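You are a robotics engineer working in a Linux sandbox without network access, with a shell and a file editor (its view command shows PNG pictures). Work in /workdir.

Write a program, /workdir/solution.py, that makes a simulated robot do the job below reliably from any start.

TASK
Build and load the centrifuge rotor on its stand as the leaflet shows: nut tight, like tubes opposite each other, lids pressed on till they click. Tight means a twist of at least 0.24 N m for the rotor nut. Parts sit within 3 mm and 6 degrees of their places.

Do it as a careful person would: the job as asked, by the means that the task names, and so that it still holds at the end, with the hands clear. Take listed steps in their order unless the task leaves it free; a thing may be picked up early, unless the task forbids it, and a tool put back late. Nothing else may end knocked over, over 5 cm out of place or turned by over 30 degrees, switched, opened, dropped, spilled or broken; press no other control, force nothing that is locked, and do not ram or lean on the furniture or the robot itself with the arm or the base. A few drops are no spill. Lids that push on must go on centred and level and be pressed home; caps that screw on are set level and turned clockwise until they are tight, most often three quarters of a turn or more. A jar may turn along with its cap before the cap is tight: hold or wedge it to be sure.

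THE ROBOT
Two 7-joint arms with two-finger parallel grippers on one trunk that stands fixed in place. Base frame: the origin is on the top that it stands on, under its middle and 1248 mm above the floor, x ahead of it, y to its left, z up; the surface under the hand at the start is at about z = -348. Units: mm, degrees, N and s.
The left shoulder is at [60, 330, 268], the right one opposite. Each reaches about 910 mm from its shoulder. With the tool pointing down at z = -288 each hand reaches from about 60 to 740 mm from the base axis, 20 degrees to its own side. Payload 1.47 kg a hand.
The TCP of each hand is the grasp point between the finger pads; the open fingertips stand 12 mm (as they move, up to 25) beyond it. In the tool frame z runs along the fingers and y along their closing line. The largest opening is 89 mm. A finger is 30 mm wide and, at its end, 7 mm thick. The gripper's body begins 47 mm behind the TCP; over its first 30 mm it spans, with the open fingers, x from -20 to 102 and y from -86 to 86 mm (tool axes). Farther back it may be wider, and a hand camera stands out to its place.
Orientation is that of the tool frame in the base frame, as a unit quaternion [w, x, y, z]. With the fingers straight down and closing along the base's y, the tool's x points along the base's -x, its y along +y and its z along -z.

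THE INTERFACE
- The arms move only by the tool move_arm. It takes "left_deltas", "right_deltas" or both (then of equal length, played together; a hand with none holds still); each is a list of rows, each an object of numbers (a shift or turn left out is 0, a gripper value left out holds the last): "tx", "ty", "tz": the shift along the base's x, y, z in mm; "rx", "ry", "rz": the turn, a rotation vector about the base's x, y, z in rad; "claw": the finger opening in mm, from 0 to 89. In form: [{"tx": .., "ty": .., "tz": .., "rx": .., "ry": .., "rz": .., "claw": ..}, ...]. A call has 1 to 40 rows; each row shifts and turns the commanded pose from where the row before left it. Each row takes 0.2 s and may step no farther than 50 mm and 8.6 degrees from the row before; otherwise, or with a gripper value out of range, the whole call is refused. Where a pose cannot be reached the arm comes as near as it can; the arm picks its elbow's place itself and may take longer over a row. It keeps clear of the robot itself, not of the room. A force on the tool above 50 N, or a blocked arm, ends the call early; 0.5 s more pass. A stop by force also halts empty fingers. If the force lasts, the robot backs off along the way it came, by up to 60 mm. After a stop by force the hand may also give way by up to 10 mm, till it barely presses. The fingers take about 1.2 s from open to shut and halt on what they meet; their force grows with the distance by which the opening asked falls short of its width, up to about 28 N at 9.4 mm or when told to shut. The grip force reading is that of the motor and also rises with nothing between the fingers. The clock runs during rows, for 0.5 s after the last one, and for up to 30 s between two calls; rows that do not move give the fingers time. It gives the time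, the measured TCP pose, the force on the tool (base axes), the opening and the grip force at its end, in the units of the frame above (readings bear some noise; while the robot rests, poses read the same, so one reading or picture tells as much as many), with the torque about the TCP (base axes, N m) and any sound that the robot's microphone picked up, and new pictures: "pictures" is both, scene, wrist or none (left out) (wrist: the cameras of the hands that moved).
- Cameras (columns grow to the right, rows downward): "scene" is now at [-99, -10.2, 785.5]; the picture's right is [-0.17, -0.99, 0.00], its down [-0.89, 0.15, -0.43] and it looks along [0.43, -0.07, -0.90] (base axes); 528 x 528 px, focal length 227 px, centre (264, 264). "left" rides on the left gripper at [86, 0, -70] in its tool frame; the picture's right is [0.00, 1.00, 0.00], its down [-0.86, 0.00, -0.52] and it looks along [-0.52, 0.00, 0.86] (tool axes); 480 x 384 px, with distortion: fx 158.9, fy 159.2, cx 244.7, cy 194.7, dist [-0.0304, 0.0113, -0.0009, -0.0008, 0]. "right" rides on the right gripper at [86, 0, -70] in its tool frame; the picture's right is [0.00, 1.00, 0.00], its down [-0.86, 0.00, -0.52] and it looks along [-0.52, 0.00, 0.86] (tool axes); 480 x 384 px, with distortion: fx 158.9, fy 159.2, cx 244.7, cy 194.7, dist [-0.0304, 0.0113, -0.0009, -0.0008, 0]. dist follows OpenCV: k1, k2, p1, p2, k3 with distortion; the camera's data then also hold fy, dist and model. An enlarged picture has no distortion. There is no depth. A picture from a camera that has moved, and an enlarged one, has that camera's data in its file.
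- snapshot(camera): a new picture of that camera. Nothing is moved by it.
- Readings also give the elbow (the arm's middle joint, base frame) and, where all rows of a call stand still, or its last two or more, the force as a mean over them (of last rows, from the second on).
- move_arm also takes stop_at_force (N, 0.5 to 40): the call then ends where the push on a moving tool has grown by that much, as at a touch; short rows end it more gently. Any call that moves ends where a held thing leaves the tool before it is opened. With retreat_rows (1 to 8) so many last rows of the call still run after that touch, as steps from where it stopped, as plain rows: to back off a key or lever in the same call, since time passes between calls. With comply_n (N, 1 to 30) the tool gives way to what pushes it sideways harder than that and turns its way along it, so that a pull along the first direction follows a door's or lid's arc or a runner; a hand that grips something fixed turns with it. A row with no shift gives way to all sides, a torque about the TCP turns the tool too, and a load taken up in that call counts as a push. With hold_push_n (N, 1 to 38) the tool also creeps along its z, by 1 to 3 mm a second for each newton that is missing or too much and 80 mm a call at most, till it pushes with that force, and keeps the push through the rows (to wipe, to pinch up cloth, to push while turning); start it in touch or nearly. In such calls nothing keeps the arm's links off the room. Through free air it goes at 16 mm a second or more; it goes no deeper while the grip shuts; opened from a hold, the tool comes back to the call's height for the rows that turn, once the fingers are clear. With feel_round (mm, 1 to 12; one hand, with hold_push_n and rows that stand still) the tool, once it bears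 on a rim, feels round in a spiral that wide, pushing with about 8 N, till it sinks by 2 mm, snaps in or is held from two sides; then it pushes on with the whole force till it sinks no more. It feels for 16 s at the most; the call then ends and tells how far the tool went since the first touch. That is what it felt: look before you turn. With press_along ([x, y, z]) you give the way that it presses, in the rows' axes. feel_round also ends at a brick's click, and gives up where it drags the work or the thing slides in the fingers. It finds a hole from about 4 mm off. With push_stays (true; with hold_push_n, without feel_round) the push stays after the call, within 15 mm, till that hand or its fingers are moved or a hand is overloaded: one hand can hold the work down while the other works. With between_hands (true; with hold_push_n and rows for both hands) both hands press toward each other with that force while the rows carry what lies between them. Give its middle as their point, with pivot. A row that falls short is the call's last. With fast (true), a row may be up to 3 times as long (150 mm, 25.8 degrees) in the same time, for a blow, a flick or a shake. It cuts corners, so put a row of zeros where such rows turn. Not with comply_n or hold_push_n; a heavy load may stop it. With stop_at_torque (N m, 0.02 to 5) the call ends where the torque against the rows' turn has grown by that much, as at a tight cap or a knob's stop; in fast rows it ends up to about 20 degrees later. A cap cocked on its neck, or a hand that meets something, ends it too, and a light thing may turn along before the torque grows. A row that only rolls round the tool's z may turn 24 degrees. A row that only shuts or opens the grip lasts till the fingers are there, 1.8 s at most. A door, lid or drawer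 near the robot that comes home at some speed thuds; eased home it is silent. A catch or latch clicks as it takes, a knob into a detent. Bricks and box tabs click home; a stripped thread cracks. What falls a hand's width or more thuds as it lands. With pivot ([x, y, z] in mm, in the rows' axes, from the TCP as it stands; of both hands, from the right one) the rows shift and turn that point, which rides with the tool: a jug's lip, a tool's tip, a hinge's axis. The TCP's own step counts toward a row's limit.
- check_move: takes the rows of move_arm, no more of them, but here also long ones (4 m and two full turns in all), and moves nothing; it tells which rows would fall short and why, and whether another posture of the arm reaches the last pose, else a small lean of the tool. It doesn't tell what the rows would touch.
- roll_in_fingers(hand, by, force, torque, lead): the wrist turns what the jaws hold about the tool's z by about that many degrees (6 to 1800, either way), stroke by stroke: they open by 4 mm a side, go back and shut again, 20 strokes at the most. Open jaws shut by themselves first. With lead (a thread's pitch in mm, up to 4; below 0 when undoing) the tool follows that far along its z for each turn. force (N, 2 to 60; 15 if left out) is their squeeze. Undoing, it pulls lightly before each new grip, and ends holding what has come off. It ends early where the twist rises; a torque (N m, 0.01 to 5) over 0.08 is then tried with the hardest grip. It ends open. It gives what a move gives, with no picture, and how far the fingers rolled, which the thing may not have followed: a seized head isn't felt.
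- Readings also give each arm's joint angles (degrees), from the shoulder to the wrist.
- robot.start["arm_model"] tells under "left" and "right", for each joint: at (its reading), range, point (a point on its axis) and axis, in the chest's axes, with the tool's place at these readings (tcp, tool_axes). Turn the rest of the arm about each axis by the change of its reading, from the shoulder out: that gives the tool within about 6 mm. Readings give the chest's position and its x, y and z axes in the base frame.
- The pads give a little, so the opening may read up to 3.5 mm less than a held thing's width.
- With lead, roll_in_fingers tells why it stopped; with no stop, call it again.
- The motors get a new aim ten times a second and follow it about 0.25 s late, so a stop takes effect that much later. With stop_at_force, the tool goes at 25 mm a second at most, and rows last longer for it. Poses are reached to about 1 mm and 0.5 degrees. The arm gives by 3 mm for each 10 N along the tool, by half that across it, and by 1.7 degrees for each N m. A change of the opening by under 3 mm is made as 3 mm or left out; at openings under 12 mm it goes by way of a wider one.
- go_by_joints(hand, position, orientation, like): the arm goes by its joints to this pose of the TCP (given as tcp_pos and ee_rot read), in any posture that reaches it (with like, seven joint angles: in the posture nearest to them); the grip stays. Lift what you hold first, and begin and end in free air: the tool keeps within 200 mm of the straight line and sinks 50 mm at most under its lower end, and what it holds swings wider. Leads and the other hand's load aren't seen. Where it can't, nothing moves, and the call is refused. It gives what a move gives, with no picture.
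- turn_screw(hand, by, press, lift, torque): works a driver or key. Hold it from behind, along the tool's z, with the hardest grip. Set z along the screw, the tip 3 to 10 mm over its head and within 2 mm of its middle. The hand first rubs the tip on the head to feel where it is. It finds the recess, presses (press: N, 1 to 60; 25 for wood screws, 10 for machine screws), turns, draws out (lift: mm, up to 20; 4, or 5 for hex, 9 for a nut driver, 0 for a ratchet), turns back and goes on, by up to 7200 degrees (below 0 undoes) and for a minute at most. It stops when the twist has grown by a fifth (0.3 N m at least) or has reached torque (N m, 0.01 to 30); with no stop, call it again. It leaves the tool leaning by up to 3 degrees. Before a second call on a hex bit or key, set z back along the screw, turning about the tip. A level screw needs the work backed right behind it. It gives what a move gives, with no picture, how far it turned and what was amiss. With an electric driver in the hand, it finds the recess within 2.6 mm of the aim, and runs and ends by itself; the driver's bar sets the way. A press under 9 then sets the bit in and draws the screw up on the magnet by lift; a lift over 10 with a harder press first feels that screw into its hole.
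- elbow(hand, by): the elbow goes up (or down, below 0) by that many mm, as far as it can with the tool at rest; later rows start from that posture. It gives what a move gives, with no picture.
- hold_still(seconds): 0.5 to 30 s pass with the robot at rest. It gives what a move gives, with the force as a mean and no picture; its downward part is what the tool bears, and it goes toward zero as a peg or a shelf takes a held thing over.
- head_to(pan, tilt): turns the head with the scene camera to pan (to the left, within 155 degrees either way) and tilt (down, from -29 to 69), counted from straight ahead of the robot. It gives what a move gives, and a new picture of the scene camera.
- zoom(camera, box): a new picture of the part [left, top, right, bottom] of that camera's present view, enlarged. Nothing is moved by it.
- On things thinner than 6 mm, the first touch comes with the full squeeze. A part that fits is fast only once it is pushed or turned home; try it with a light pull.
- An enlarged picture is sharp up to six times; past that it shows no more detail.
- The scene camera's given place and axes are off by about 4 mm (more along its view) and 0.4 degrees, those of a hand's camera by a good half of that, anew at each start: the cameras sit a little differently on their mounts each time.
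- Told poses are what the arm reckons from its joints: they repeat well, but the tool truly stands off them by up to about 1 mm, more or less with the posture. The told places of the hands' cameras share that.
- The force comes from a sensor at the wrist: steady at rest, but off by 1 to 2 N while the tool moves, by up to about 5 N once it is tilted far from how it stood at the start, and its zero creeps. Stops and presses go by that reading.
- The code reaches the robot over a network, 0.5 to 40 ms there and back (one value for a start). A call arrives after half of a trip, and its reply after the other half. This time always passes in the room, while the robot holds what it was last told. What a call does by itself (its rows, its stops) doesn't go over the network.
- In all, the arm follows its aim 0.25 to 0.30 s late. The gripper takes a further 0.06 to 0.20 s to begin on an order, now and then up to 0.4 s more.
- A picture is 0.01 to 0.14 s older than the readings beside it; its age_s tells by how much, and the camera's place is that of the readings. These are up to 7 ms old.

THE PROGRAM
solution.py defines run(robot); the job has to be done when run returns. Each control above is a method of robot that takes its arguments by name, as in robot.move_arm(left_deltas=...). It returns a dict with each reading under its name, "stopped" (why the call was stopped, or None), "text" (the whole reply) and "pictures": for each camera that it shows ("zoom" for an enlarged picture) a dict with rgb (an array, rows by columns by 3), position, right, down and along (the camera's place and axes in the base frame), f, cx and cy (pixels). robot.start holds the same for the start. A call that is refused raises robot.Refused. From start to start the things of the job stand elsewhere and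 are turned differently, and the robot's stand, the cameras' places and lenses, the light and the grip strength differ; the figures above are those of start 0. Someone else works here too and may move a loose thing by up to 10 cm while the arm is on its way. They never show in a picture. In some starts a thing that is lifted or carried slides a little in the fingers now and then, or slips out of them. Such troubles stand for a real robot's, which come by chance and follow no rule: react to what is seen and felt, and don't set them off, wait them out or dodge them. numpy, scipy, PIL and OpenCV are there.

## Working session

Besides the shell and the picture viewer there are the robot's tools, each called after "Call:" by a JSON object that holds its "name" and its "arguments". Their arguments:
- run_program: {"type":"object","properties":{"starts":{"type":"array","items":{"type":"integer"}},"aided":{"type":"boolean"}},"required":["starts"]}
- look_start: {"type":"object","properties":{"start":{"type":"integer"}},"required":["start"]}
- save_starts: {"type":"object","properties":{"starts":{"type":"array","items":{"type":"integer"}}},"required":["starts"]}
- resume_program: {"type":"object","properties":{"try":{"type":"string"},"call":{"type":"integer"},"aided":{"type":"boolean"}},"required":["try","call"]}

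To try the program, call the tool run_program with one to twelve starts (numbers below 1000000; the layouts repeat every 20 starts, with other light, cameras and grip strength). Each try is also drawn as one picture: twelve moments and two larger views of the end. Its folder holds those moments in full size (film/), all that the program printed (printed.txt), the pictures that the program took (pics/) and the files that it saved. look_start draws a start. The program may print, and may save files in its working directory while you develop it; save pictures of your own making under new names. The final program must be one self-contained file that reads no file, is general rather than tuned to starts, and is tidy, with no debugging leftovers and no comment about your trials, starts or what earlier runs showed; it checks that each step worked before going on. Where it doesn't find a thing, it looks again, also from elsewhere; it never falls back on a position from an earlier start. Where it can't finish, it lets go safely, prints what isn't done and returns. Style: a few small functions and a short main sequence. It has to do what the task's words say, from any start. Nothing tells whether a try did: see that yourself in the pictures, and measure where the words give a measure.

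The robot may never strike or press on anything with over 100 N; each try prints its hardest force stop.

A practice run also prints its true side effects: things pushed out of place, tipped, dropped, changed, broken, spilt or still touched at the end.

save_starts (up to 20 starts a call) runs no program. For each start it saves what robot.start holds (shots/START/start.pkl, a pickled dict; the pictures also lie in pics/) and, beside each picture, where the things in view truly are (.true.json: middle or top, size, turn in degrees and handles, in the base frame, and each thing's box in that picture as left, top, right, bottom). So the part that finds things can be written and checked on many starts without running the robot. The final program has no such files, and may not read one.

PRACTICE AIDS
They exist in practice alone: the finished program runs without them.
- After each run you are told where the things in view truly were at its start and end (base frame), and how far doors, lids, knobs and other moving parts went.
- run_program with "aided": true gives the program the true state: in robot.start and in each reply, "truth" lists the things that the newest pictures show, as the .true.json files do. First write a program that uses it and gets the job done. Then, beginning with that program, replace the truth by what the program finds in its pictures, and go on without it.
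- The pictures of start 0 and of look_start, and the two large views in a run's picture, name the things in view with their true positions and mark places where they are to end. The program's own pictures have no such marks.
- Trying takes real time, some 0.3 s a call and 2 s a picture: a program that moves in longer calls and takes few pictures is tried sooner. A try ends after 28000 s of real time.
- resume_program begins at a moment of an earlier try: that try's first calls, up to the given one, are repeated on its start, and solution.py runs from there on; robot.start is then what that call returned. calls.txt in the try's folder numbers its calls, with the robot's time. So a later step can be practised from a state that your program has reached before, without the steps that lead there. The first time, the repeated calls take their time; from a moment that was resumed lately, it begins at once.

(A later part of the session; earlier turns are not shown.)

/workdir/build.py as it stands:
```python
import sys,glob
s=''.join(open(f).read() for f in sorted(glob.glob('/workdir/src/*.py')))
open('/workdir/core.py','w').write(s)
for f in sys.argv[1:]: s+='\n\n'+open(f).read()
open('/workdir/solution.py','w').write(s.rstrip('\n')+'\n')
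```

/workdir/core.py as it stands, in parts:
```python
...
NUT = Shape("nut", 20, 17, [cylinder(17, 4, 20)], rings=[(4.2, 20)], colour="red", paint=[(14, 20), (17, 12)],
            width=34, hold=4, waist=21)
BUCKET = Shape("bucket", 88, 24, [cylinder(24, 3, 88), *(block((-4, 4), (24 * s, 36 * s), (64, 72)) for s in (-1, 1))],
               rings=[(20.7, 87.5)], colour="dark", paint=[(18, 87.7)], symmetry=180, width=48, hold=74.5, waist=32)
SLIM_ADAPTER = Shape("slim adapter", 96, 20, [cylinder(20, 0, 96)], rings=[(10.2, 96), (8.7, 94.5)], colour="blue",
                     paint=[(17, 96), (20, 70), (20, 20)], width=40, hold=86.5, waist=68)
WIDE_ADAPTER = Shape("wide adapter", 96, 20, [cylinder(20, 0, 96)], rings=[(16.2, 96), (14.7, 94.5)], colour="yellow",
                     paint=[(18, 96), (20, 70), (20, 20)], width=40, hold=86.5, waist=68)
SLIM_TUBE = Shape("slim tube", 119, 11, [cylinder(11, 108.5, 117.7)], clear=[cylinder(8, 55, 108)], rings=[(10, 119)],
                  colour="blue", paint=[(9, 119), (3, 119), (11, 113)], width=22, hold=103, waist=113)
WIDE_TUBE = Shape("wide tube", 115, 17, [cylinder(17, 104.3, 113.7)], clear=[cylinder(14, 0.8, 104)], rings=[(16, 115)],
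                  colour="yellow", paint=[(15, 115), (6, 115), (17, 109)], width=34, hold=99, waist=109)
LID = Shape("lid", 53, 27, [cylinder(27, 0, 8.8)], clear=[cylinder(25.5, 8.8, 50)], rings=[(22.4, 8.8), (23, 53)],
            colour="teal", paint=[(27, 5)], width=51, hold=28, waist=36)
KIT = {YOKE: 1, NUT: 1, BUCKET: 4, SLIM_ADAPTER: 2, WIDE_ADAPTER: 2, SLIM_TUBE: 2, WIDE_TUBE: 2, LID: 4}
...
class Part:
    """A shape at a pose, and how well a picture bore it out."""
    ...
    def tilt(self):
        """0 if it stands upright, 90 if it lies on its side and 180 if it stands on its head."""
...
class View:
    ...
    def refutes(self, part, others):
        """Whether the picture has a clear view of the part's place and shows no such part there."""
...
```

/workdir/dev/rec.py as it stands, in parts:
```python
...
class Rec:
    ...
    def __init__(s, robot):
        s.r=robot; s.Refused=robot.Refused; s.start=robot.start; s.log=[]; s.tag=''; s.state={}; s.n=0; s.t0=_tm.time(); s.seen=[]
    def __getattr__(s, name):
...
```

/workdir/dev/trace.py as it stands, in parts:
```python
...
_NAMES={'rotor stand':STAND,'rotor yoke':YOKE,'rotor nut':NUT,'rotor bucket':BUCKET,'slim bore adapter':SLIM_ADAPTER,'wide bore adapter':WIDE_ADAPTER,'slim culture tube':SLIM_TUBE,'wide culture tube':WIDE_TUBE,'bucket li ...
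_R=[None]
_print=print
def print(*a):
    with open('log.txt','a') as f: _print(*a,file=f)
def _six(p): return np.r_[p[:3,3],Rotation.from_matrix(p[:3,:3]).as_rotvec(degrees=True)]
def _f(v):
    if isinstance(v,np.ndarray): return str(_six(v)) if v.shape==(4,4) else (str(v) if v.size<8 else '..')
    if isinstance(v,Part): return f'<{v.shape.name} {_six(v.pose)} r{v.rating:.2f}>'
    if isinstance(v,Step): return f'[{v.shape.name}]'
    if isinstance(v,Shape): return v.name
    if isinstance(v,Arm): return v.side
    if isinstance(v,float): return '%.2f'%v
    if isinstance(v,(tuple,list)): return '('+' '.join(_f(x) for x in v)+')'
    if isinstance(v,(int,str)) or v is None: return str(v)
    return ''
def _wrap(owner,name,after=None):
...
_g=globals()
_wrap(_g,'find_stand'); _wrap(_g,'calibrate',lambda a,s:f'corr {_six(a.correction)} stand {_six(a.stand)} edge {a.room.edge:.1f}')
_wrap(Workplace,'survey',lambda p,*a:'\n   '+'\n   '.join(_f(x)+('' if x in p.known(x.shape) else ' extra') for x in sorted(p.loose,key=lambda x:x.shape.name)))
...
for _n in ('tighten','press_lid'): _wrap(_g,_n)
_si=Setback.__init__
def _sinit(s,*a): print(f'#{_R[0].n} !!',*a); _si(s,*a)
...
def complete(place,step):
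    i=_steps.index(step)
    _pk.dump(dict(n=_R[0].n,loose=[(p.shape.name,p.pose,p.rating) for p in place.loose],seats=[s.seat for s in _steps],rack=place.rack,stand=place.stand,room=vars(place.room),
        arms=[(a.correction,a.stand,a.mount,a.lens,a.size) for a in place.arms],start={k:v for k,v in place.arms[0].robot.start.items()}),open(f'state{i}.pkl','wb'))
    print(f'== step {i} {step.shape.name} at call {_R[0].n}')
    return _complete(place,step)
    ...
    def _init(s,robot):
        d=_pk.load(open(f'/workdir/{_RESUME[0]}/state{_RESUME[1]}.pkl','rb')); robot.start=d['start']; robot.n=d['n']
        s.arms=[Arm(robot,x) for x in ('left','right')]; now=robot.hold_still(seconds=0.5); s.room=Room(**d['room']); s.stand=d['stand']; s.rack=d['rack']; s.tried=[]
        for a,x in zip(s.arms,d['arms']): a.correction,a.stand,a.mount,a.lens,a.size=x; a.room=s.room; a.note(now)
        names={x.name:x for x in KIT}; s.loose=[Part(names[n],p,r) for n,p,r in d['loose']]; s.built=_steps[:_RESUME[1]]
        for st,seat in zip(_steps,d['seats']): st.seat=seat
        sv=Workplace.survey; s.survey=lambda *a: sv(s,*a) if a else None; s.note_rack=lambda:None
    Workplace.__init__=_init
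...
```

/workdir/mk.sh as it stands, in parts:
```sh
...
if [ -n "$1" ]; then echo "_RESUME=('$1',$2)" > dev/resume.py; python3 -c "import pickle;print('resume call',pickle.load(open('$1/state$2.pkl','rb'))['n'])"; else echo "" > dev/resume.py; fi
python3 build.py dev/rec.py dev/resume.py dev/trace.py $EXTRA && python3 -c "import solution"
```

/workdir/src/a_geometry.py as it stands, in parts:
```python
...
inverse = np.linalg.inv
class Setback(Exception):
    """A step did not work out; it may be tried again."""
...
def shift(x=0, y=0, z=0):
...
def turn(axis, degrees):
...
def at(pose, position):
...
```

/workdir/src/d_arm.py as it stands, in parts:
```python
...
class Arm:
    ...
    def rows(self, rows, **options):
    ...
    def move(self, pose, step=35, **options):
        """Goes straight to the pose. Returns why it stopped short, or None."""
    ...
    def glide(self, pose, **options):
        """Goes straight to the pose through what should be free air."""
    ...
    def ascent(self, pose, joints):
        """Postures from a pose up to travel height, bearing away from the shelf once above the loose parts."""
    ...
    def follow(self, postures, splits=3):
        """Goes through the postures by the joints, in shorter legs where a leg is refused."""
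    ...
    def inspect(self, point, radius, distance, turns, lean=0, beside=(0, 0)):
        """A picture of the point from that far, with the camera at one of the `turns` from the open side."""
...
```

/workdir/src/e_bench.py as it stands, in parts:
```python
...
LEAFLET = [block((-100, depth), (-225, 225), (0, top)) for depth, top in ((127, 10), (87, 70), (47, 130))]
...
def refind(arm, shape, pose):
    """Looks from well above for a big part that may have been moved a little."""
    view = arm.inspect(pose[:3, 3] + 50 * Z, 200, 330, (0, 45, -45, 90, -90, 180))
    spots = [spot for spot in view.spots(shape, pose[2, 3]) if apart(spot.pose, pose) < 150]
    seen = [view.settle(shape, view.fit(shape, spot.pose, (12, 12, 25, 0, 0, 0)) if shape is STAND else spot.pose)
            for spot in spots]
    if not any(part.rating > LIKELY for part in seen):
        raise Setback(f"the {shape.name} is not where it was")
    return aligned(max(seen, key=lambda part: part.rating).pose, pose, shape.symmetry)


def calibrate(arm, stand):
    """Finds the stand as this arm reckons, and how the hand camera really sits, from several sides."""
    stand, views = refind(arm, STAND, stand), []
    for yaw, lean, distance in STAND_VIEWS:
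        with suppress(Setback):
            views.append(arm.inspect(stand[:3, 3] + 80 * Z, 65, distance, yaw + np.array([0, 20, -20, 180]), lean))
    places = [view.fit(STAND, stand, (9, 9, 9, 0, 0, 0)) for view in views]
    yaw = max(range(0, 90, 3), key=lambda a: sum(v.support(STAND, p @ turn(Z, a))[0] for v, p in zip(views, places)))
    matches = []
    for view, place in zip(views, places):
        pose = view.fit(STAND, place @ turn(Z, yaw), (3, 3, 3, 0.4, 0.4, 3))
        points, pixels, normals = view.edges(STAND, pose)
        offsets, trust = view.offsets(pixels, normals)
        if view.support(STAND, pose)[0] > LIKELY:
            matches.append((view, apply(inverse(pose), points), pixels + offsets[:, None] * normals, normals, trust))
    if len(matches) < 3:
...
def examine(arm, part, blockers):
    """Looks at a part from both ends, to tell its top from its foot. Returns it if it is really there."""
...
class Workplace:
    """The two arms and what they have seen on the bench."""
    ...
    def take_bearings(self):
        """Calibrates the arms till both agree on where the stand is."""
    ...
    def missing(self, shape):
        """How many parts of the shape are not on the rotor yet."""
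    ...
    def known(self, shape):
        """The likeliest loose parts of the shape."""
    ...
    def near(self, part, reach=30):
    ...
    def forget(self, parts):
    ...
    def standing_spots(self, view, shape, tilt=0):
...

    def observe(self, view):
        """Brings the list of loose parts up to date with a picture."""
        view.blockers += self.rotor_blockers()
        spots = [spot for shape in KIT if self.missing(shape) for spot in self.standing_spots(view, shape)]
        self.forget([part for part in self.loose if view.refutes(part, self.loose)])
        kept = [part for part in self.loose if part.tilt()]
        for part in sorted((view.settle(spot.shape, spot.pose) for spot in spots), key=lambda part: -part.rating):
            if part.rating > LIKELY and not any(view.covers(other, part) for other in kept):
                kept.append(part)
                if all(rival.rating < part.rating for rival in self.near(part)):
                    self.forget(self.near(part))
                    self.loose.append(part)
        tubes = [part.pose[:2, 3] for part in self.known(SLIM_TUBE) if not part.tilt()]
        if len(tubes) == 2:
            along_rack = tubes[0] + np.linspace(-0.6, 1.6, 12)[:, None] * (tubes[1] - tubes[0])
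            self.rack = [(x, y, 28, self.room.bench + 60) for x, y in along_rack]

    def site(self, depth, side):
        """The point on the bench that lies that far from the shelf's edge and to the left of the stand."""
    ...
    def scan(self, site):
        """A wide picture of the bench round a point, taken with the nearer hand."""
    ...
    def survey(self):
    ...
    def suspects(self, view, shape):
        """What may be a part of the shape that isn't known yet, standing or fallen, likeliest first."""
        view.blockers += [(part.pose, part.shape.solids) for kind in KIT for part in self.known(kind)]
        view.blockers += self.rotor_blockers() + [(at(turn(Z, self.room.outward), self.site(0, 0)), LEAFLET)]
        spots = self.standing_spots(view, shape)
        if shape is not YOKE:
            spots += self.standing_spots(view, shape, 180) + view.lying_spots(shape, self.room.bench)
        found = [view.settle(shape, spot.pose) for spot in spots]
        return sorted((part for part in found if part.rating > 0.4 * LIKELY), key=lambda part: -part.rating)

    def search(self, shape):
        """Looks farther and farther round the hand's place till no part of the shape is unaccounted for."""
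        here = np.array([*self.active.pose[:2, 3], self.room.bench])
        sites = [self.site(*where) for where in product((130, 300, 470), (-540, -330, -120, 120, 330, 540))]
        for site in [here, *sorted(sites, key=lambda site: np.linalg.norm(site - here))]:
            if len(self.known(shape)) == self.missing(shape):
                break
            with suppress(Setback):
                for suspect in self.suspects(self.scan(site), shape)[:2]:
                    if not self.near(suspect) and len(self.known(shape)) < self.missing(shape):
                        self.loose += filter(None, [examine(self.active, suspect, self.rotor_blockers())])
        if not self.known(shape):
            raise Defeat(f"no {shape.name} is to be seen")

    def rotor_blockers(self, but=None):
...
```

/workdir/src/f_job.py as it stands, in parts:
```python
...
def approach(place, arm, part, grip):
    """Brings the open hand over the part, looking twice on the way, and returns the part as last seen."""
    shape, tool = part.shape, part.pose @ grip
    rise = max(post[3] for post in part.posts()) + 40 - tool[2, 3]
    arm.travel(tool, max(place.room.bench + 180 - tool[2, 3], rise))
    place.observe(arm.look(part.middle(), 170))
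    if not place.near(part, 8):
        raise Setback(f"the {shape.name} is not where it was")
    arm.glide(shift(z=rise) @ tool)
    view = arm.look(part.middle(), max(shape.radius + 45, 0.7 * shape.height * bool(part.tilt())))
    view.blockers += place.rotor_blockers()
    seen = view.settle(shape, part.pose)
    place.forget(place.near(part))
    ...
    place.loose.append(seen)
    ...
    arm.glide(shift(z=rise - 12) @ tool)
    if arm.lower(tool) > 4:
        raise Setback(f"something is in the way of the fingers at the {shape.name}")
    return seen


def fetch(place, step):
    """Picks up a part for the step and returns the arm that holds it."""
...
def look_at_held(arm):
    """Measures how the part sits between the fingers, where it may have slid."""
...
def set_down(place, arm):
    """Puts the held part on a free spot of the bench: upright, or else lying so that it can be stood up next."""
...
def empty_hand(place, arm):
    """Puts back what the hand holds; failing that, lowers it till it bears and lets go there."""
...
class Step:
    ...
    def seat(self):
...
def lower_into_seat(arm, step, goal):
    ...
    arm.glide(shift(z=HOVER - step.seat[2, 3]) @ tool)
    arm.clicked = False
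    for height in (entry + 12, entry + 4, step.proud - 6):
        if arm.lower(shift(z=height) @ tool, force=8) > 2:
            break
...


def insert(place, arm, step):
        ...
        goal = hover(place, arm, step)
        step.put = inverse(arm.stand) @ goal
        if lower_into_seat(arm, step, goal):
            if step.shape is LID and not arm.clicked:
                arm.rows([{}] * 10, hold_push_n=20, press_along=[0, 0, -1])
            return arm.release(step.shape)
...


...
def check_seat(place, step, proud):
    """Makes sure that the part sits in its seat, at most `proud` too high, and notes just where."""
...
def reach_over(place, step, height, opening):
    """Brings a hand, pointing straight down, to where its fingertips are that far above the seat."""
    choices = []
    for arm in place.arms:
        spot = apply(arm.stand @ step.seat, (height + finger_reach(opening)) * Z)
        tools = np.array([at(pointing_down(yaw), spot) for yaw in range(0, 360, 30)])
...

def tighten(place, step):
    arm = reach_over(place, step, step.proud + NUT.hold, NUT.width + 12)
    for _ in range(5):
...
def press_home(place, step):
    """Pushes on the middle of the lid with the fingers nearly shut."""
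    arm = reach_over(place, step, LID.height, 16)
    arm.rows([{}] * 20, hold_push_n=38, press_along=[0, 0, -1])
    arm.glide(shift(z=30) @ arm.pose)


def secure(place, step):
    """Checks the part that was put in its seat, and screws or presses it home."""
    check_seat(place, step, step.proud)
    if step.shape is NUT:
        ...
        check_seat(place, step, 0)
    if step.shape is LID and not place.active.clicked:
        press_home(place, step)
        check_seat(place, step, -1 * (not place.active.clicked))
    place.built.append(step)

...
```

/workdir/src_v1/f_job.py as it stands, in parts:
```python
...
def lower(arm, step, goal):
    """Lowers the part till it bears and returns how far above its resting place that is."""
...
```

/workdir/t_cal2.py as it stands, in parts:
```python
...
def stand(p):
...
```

```bash
cd /workdir && python3 - <<'E'
def rep(a,b):
    global s
    assert s.count(a)==1,a
    s=s.replace(a,b)
s=open('src/e_bench.py').read()
rep("range(0, 90, 3), key","range(-45, 45, 3), key"); rep("(12, 12, 25, 0, 0, 0)","(15, 15, 25, 0, 0, 0)")
rep('''    def observe(self, view):
        """Brings the list of loose parts up to date with a picture."""
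        view.blockers += self.rotor_blockers()
        spots = [spot for shape in KIT if self.missing(shape) for spot in self.standing_spots(view, shape)]
        self.forget([part for part in self.loose if view.refutes(part, self.loose)])
''','''    def weed(self, view):
        view.blockers += self.rotor_blockers()
        self.forget([part for part in self.loose if view.refutes(part, self.loose)])

    def observe(self, view):
        """Brings the list of loose parts up to date with a picture."""
        self.weed(view)
        spots = [spot for shape in KIT if self.missing(shape) for spot in self.standing_spots(view, shape)]
''')
rep('''        view.blockers += [(part.pose, part.shape.solids) for kind in KIT for part in self.known(kind)]
        view.blockers += self.rotor_blockers() + [(at(turn(Z, self.room.outward), self.site(0, 0)), LEAFLET)]
''','''        self.weed(view)
        view.blockers += [(part.pose, part.shape.solids) for kind in KIT for part in self.known(kind)]
        view.blockers.append((at(turn(Z, self.room.outward), self.site(0, 0)), LEAFLET))
''')
rep('''                    if not self.near(suspect) and len(self.known(shape)) < self.missing(shape):
                        self.loose += filter(None, [examine(self.active, suspect, self.rotor_blockers())])
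''','''                    if len(self.known(shape)) < self.missing(shape):
                        if part := examine(self.active, suspect, self.rotor_blockers()):
                            self.forget(self.near(part))
                            self.loose.append(part)
''')
open('src/e_bench.py','w').write(s)
s=open('src/f_job.py').read()
rep('''    arm.clicked = False
''','')
rep('''        step.put = inverse(arm.stand) @ goal
''','''        step.put = inverse(arm.stand) @ goal
        for hand in place.arms:
            hand.clicked = False
''')
rep('''    arm.lower(tool)
    return arm
''','''    return arm, arm.lower(tool)
''')
rep('''where its fingertips are that far above the seat."""''','''where its fingertips are that far above the seat.

    Returns the arm and how much higher it was stopped.
    """''')
rep("arm = reach_over(place, step, step.proud","arm, _ = reach_over(place, step, step.proud")
rep('''    arm = reach_over(place, step, LID.height, 16)
''','''    arm, proud = reach_over(place, step, LID.height, 16)
''')
rep('''    arm.glide(shift(z=30) @ arm.pose)
''','''    arm.glide(shift(z=30) @ arm.pose)
    if proud > 1 and not arm.clicked:
        place.loose.append(Part(LID, arm.stand @ step.seat @ shift(z=proud), 1))
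        step.put = None
        raise Setback("the lid doesn't click")
''')
rep('''    if step.shape is LID and not place.active.clicked:
        press_home(place, step)
        check_seat(place, step, -1 * (not place.active.clicked))
''','''    if step.shape is LID and not any(arm.clicked for arm in place.arms):
        press_home(place, step)
''')
open('src/f_job.py','w').write(s)

s=open('dev/trace.py').read()
a=s.index("_wrap(_g,'find_stand')"); b=s.index("_si=Setback")
s=s[:a]+'''_wrap(_g,'find_stand'); _wrap(_g,'refind'); _wrap(_g,'calibrate',lambda a,s:f'corr {_six(a.correction)} stand {_six(a.stand)} edge {a.room.edge:.1f}')
_wrap(Workplace,'survey',lambda p,*a:'\\n   '+'\\n   '.join(_f(x)+('' if x in p.known(x.shape) else ' extra') for x in sorted(p.loose,key=lambda x:x.shape.name)))
_wrap(Workplace,'suspects'); _wrap(_g,'examine',lambda a,p,b:'')
_wrap(_g,'approach'); _wrap(_g,'put_down')
_wrap(_g,'fetch',lambda p,s:' '.join(f'{_f(a.held)} w{a.opening} q{np.degrees(a.joints).round()}' for a in p.arms if a.held))
_wrap(_g,'look_at_held',lambda a:_f(a.held)); _wrap(_g,'measure',lambda p,a,s,sp:'nominal '+_f(a.stand@s.seat))
_wrap(_g,'lower_into_seat',lambda a,s,g:'short %.1f'%((a.pose@a.held.pose)[2,3]-g[2,3]-s.proud))
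for _n in ('tighten','press_home','reach_over'): _wrap(_g,_n)
'''+s[b:]
s=s.replace("    if isinstance(v,(tuple,list)): return '('+' '.join(_f(x) for x in v)+')'","    if isinstance(v,(tuple,list)): return '('+' '.join(_f(x) for x in v)+')' if len(v)<7 and not any(isinstance(x,tuple) and len(x)==2 for x in v) else ('('+' '.join(_f(x) for x in v[:4])+')' if isinstance(v[0],Part) else '')")
s=s.replace("seats=[s.seat for s in _steps],","seats=[s.put for s in _steps],sites=place.sites,active=place.arms.index(place.active),")
s=s.replace("st.seat=seat","st.put=seat").replace("s.tried=[]","s.tried=[]; s.sites=d['sites']; s.active=s.arms[d['active']]")
s=s.replace("sv=Workplace.survey; s.survey=lambda *a: sv(s,*a) if a else None; s.note_rack=lambda:None","s.survey=s.take_bearings=lambda:None")
s=s.replace("def print(*a):\n","def print(*a):\n    if str(a[0]).startswith('Not fin'): _print(*a)\n    if str(a[0]).startswith('Trying'): return\n")
open('dev/trace.py','w').write(s)
E
cat > dev/inject.py <<'E'

_rng=None
def _truth(shape=None):
    R=_R[0]; return [t for t in R.truth or [] if _NAMES.get(t['name']) is shape or shape is None]
def _drop(place,arm,wild):
    """dev only: lets go of the part on purpose, to practise the recovery."""
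    global _rng
    shape=arm.held.shape; rng=_rng
    way=place.stand[:2,3]-arm.pose[:2,3]; way=way/np.linalg.norm(way); v=[0,0,10]
    if wild or rng.random()<0.55:
        arm.follow(arm.ascent(arm.pose,arm.joints)[1:]); a=rng.uniform(0,6.28); v=[*(rng.uniform(0,20)*(way+0.5*np.array([np.cos(a),np.sin(a)]))),0]
    a=rng.uniform(0,6.28); axis=arm.pose[:3,1]*rng.choice([-1,1]) if wild else np.array([np.cos(a),np.sin(a),0])
    arm.move(at(turn(axis,rng.uniform(55,75) if wild else rng.uniform(0,10))@arm.pose,arm.pose[:3,3]))
    print(f'#{_R[0].n} INJECT',shape.name,'wild' if wild else '',_f(arm.pose@arm.held.pose))
    arm.held=None; row=dict(zip(('tx','ty','tz'),map(float,v)))
    arm.rows([row,dict(row,claw=float(shape.width+10)),row,row,row])
E
cat > dev/droptest.py <<'E'

_cg=choose_grip
def choose_grip(place,step,part):
    c=_cg(place,step,part); return (c[0]-1000*bool(part.tilt()),*c[1:])
def _run(robot):
    global _rng
    _rng=np.random.default_rng(int(robot.start['pictures']['scene']['rgb'].sum())%100000)
    place=Workplace(robot); place.take_bearings(); place.survey(); out=[]
    for shape in _rng.permutation([NUT,BUCKET,BUCKET,SLIM_ADAPTER,WIDE_ADAPTER,SLIM_TUBE,WIDE_TUBE,LID,LID]):
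        if robot.state['time']>_BUDGET: break
        step=[s for s in _steps if s.shape is shape][0]; print('== test',shape.name,robot.n); res='tries'; dropped=False
        for k in range(7):
            try:
                empty_hand(place,place.active); place.search(shape)
                if dropped and shape is BUCKET and res=='tries' and k==1: pass
                if dropped and not any(p.tilt() for p in place.known(shape)): res=f'ok{k}'; break
                arm=fetch(place,step)
                if not dropped and not arm.source.tilt():
                    _drop(place,arm,shape in (NUT,LID) and _rng.random()<0.6); dropped=True; robot.tag='after'; place.scan(np.array([*arm.pose[:2,3],place.room.bench]))
                    T=[t for t in _truth(shape) if t['tilt']>5]; print('TRUTH',[(t['centre'],t['tilt']) for t in T]); out.append(f"{shape.name}:{[t['tilt'] for t in T]}")
                    if shape is BUCKET and T:
                        robot.tag='extra'
                        for j in range(6):
                            with suppress(Setback): place.active.inspect(np.array(T[0]['centre']),90,270,[60*j,60*j+15,60*j-15],-20*(j%2))
                    robot.tag=''
                elif shape is SLIM_TUBE: look_at_held(arm); empty_hand(place,arm); res='picked'; break
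                else: set_down(place,arm)
            except Setback: pass
            except Defeat: res='lost'; break
        print('RESULT',shape.name,res); out.append(res)
    _print(' '.join(out)); empty_hand(place,place.active)
_BUDGET=1300
E
sed -i "s/s.n+=1/s.n+=1; s.truth=r.get('truth') or getattr(s,'_t',None); s._t=s.truth/; s/s.seen=\[\]/s._t=None/" dev/rec.py; EXTRA="dev/inject.py dev/droptest.py" ./mk.sh
```

```text
(no output)
```

```bash
cd /workdir && ls && wc -l src/*.py solution.py && cat mk.sh
```

```text
base.py
build.py
core.py
dev
dl.py
kin.py
meas.py
mk.sh
mont.py
pics
runs
shots
show.py
slides.py
solution.py
src
src_v1
start0
t.py
t_big.py
t_cal.py
t_cal2.py
t_close.py
t_col.py
t_det.py
t_det2.py
t_dims.py
t_edge.py
t_held.py
t_lie.py
t_obs.py
t_plan.py
t_ref.py
t_route.py
t_scene.py
t_sim.py
view
    83 src/a_geometry.py
   404 src/b_view.py
   302 src/d_arm.py
   245 src/e_bench.py
   357 src/f_job.py
  1537 solution.py
  2928 total
#!/bin/bash
# mk.sh [rundir step] : dev build, optionally resuming
cd /workdir
if [ -n "$1" ]; then echo "_RESUME=('$1',$2)" > dev/resume.py; python3 -c "import pickle;print('resume call',pickle.load(open('$1/state$2.pkl','rb'))['n'])"; else echo "" > dev/resume.py; fi
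python3 build.py dev/rec.py dev/resume.py dev/trace.py $EXTRA && python3 -c "import solution"
```

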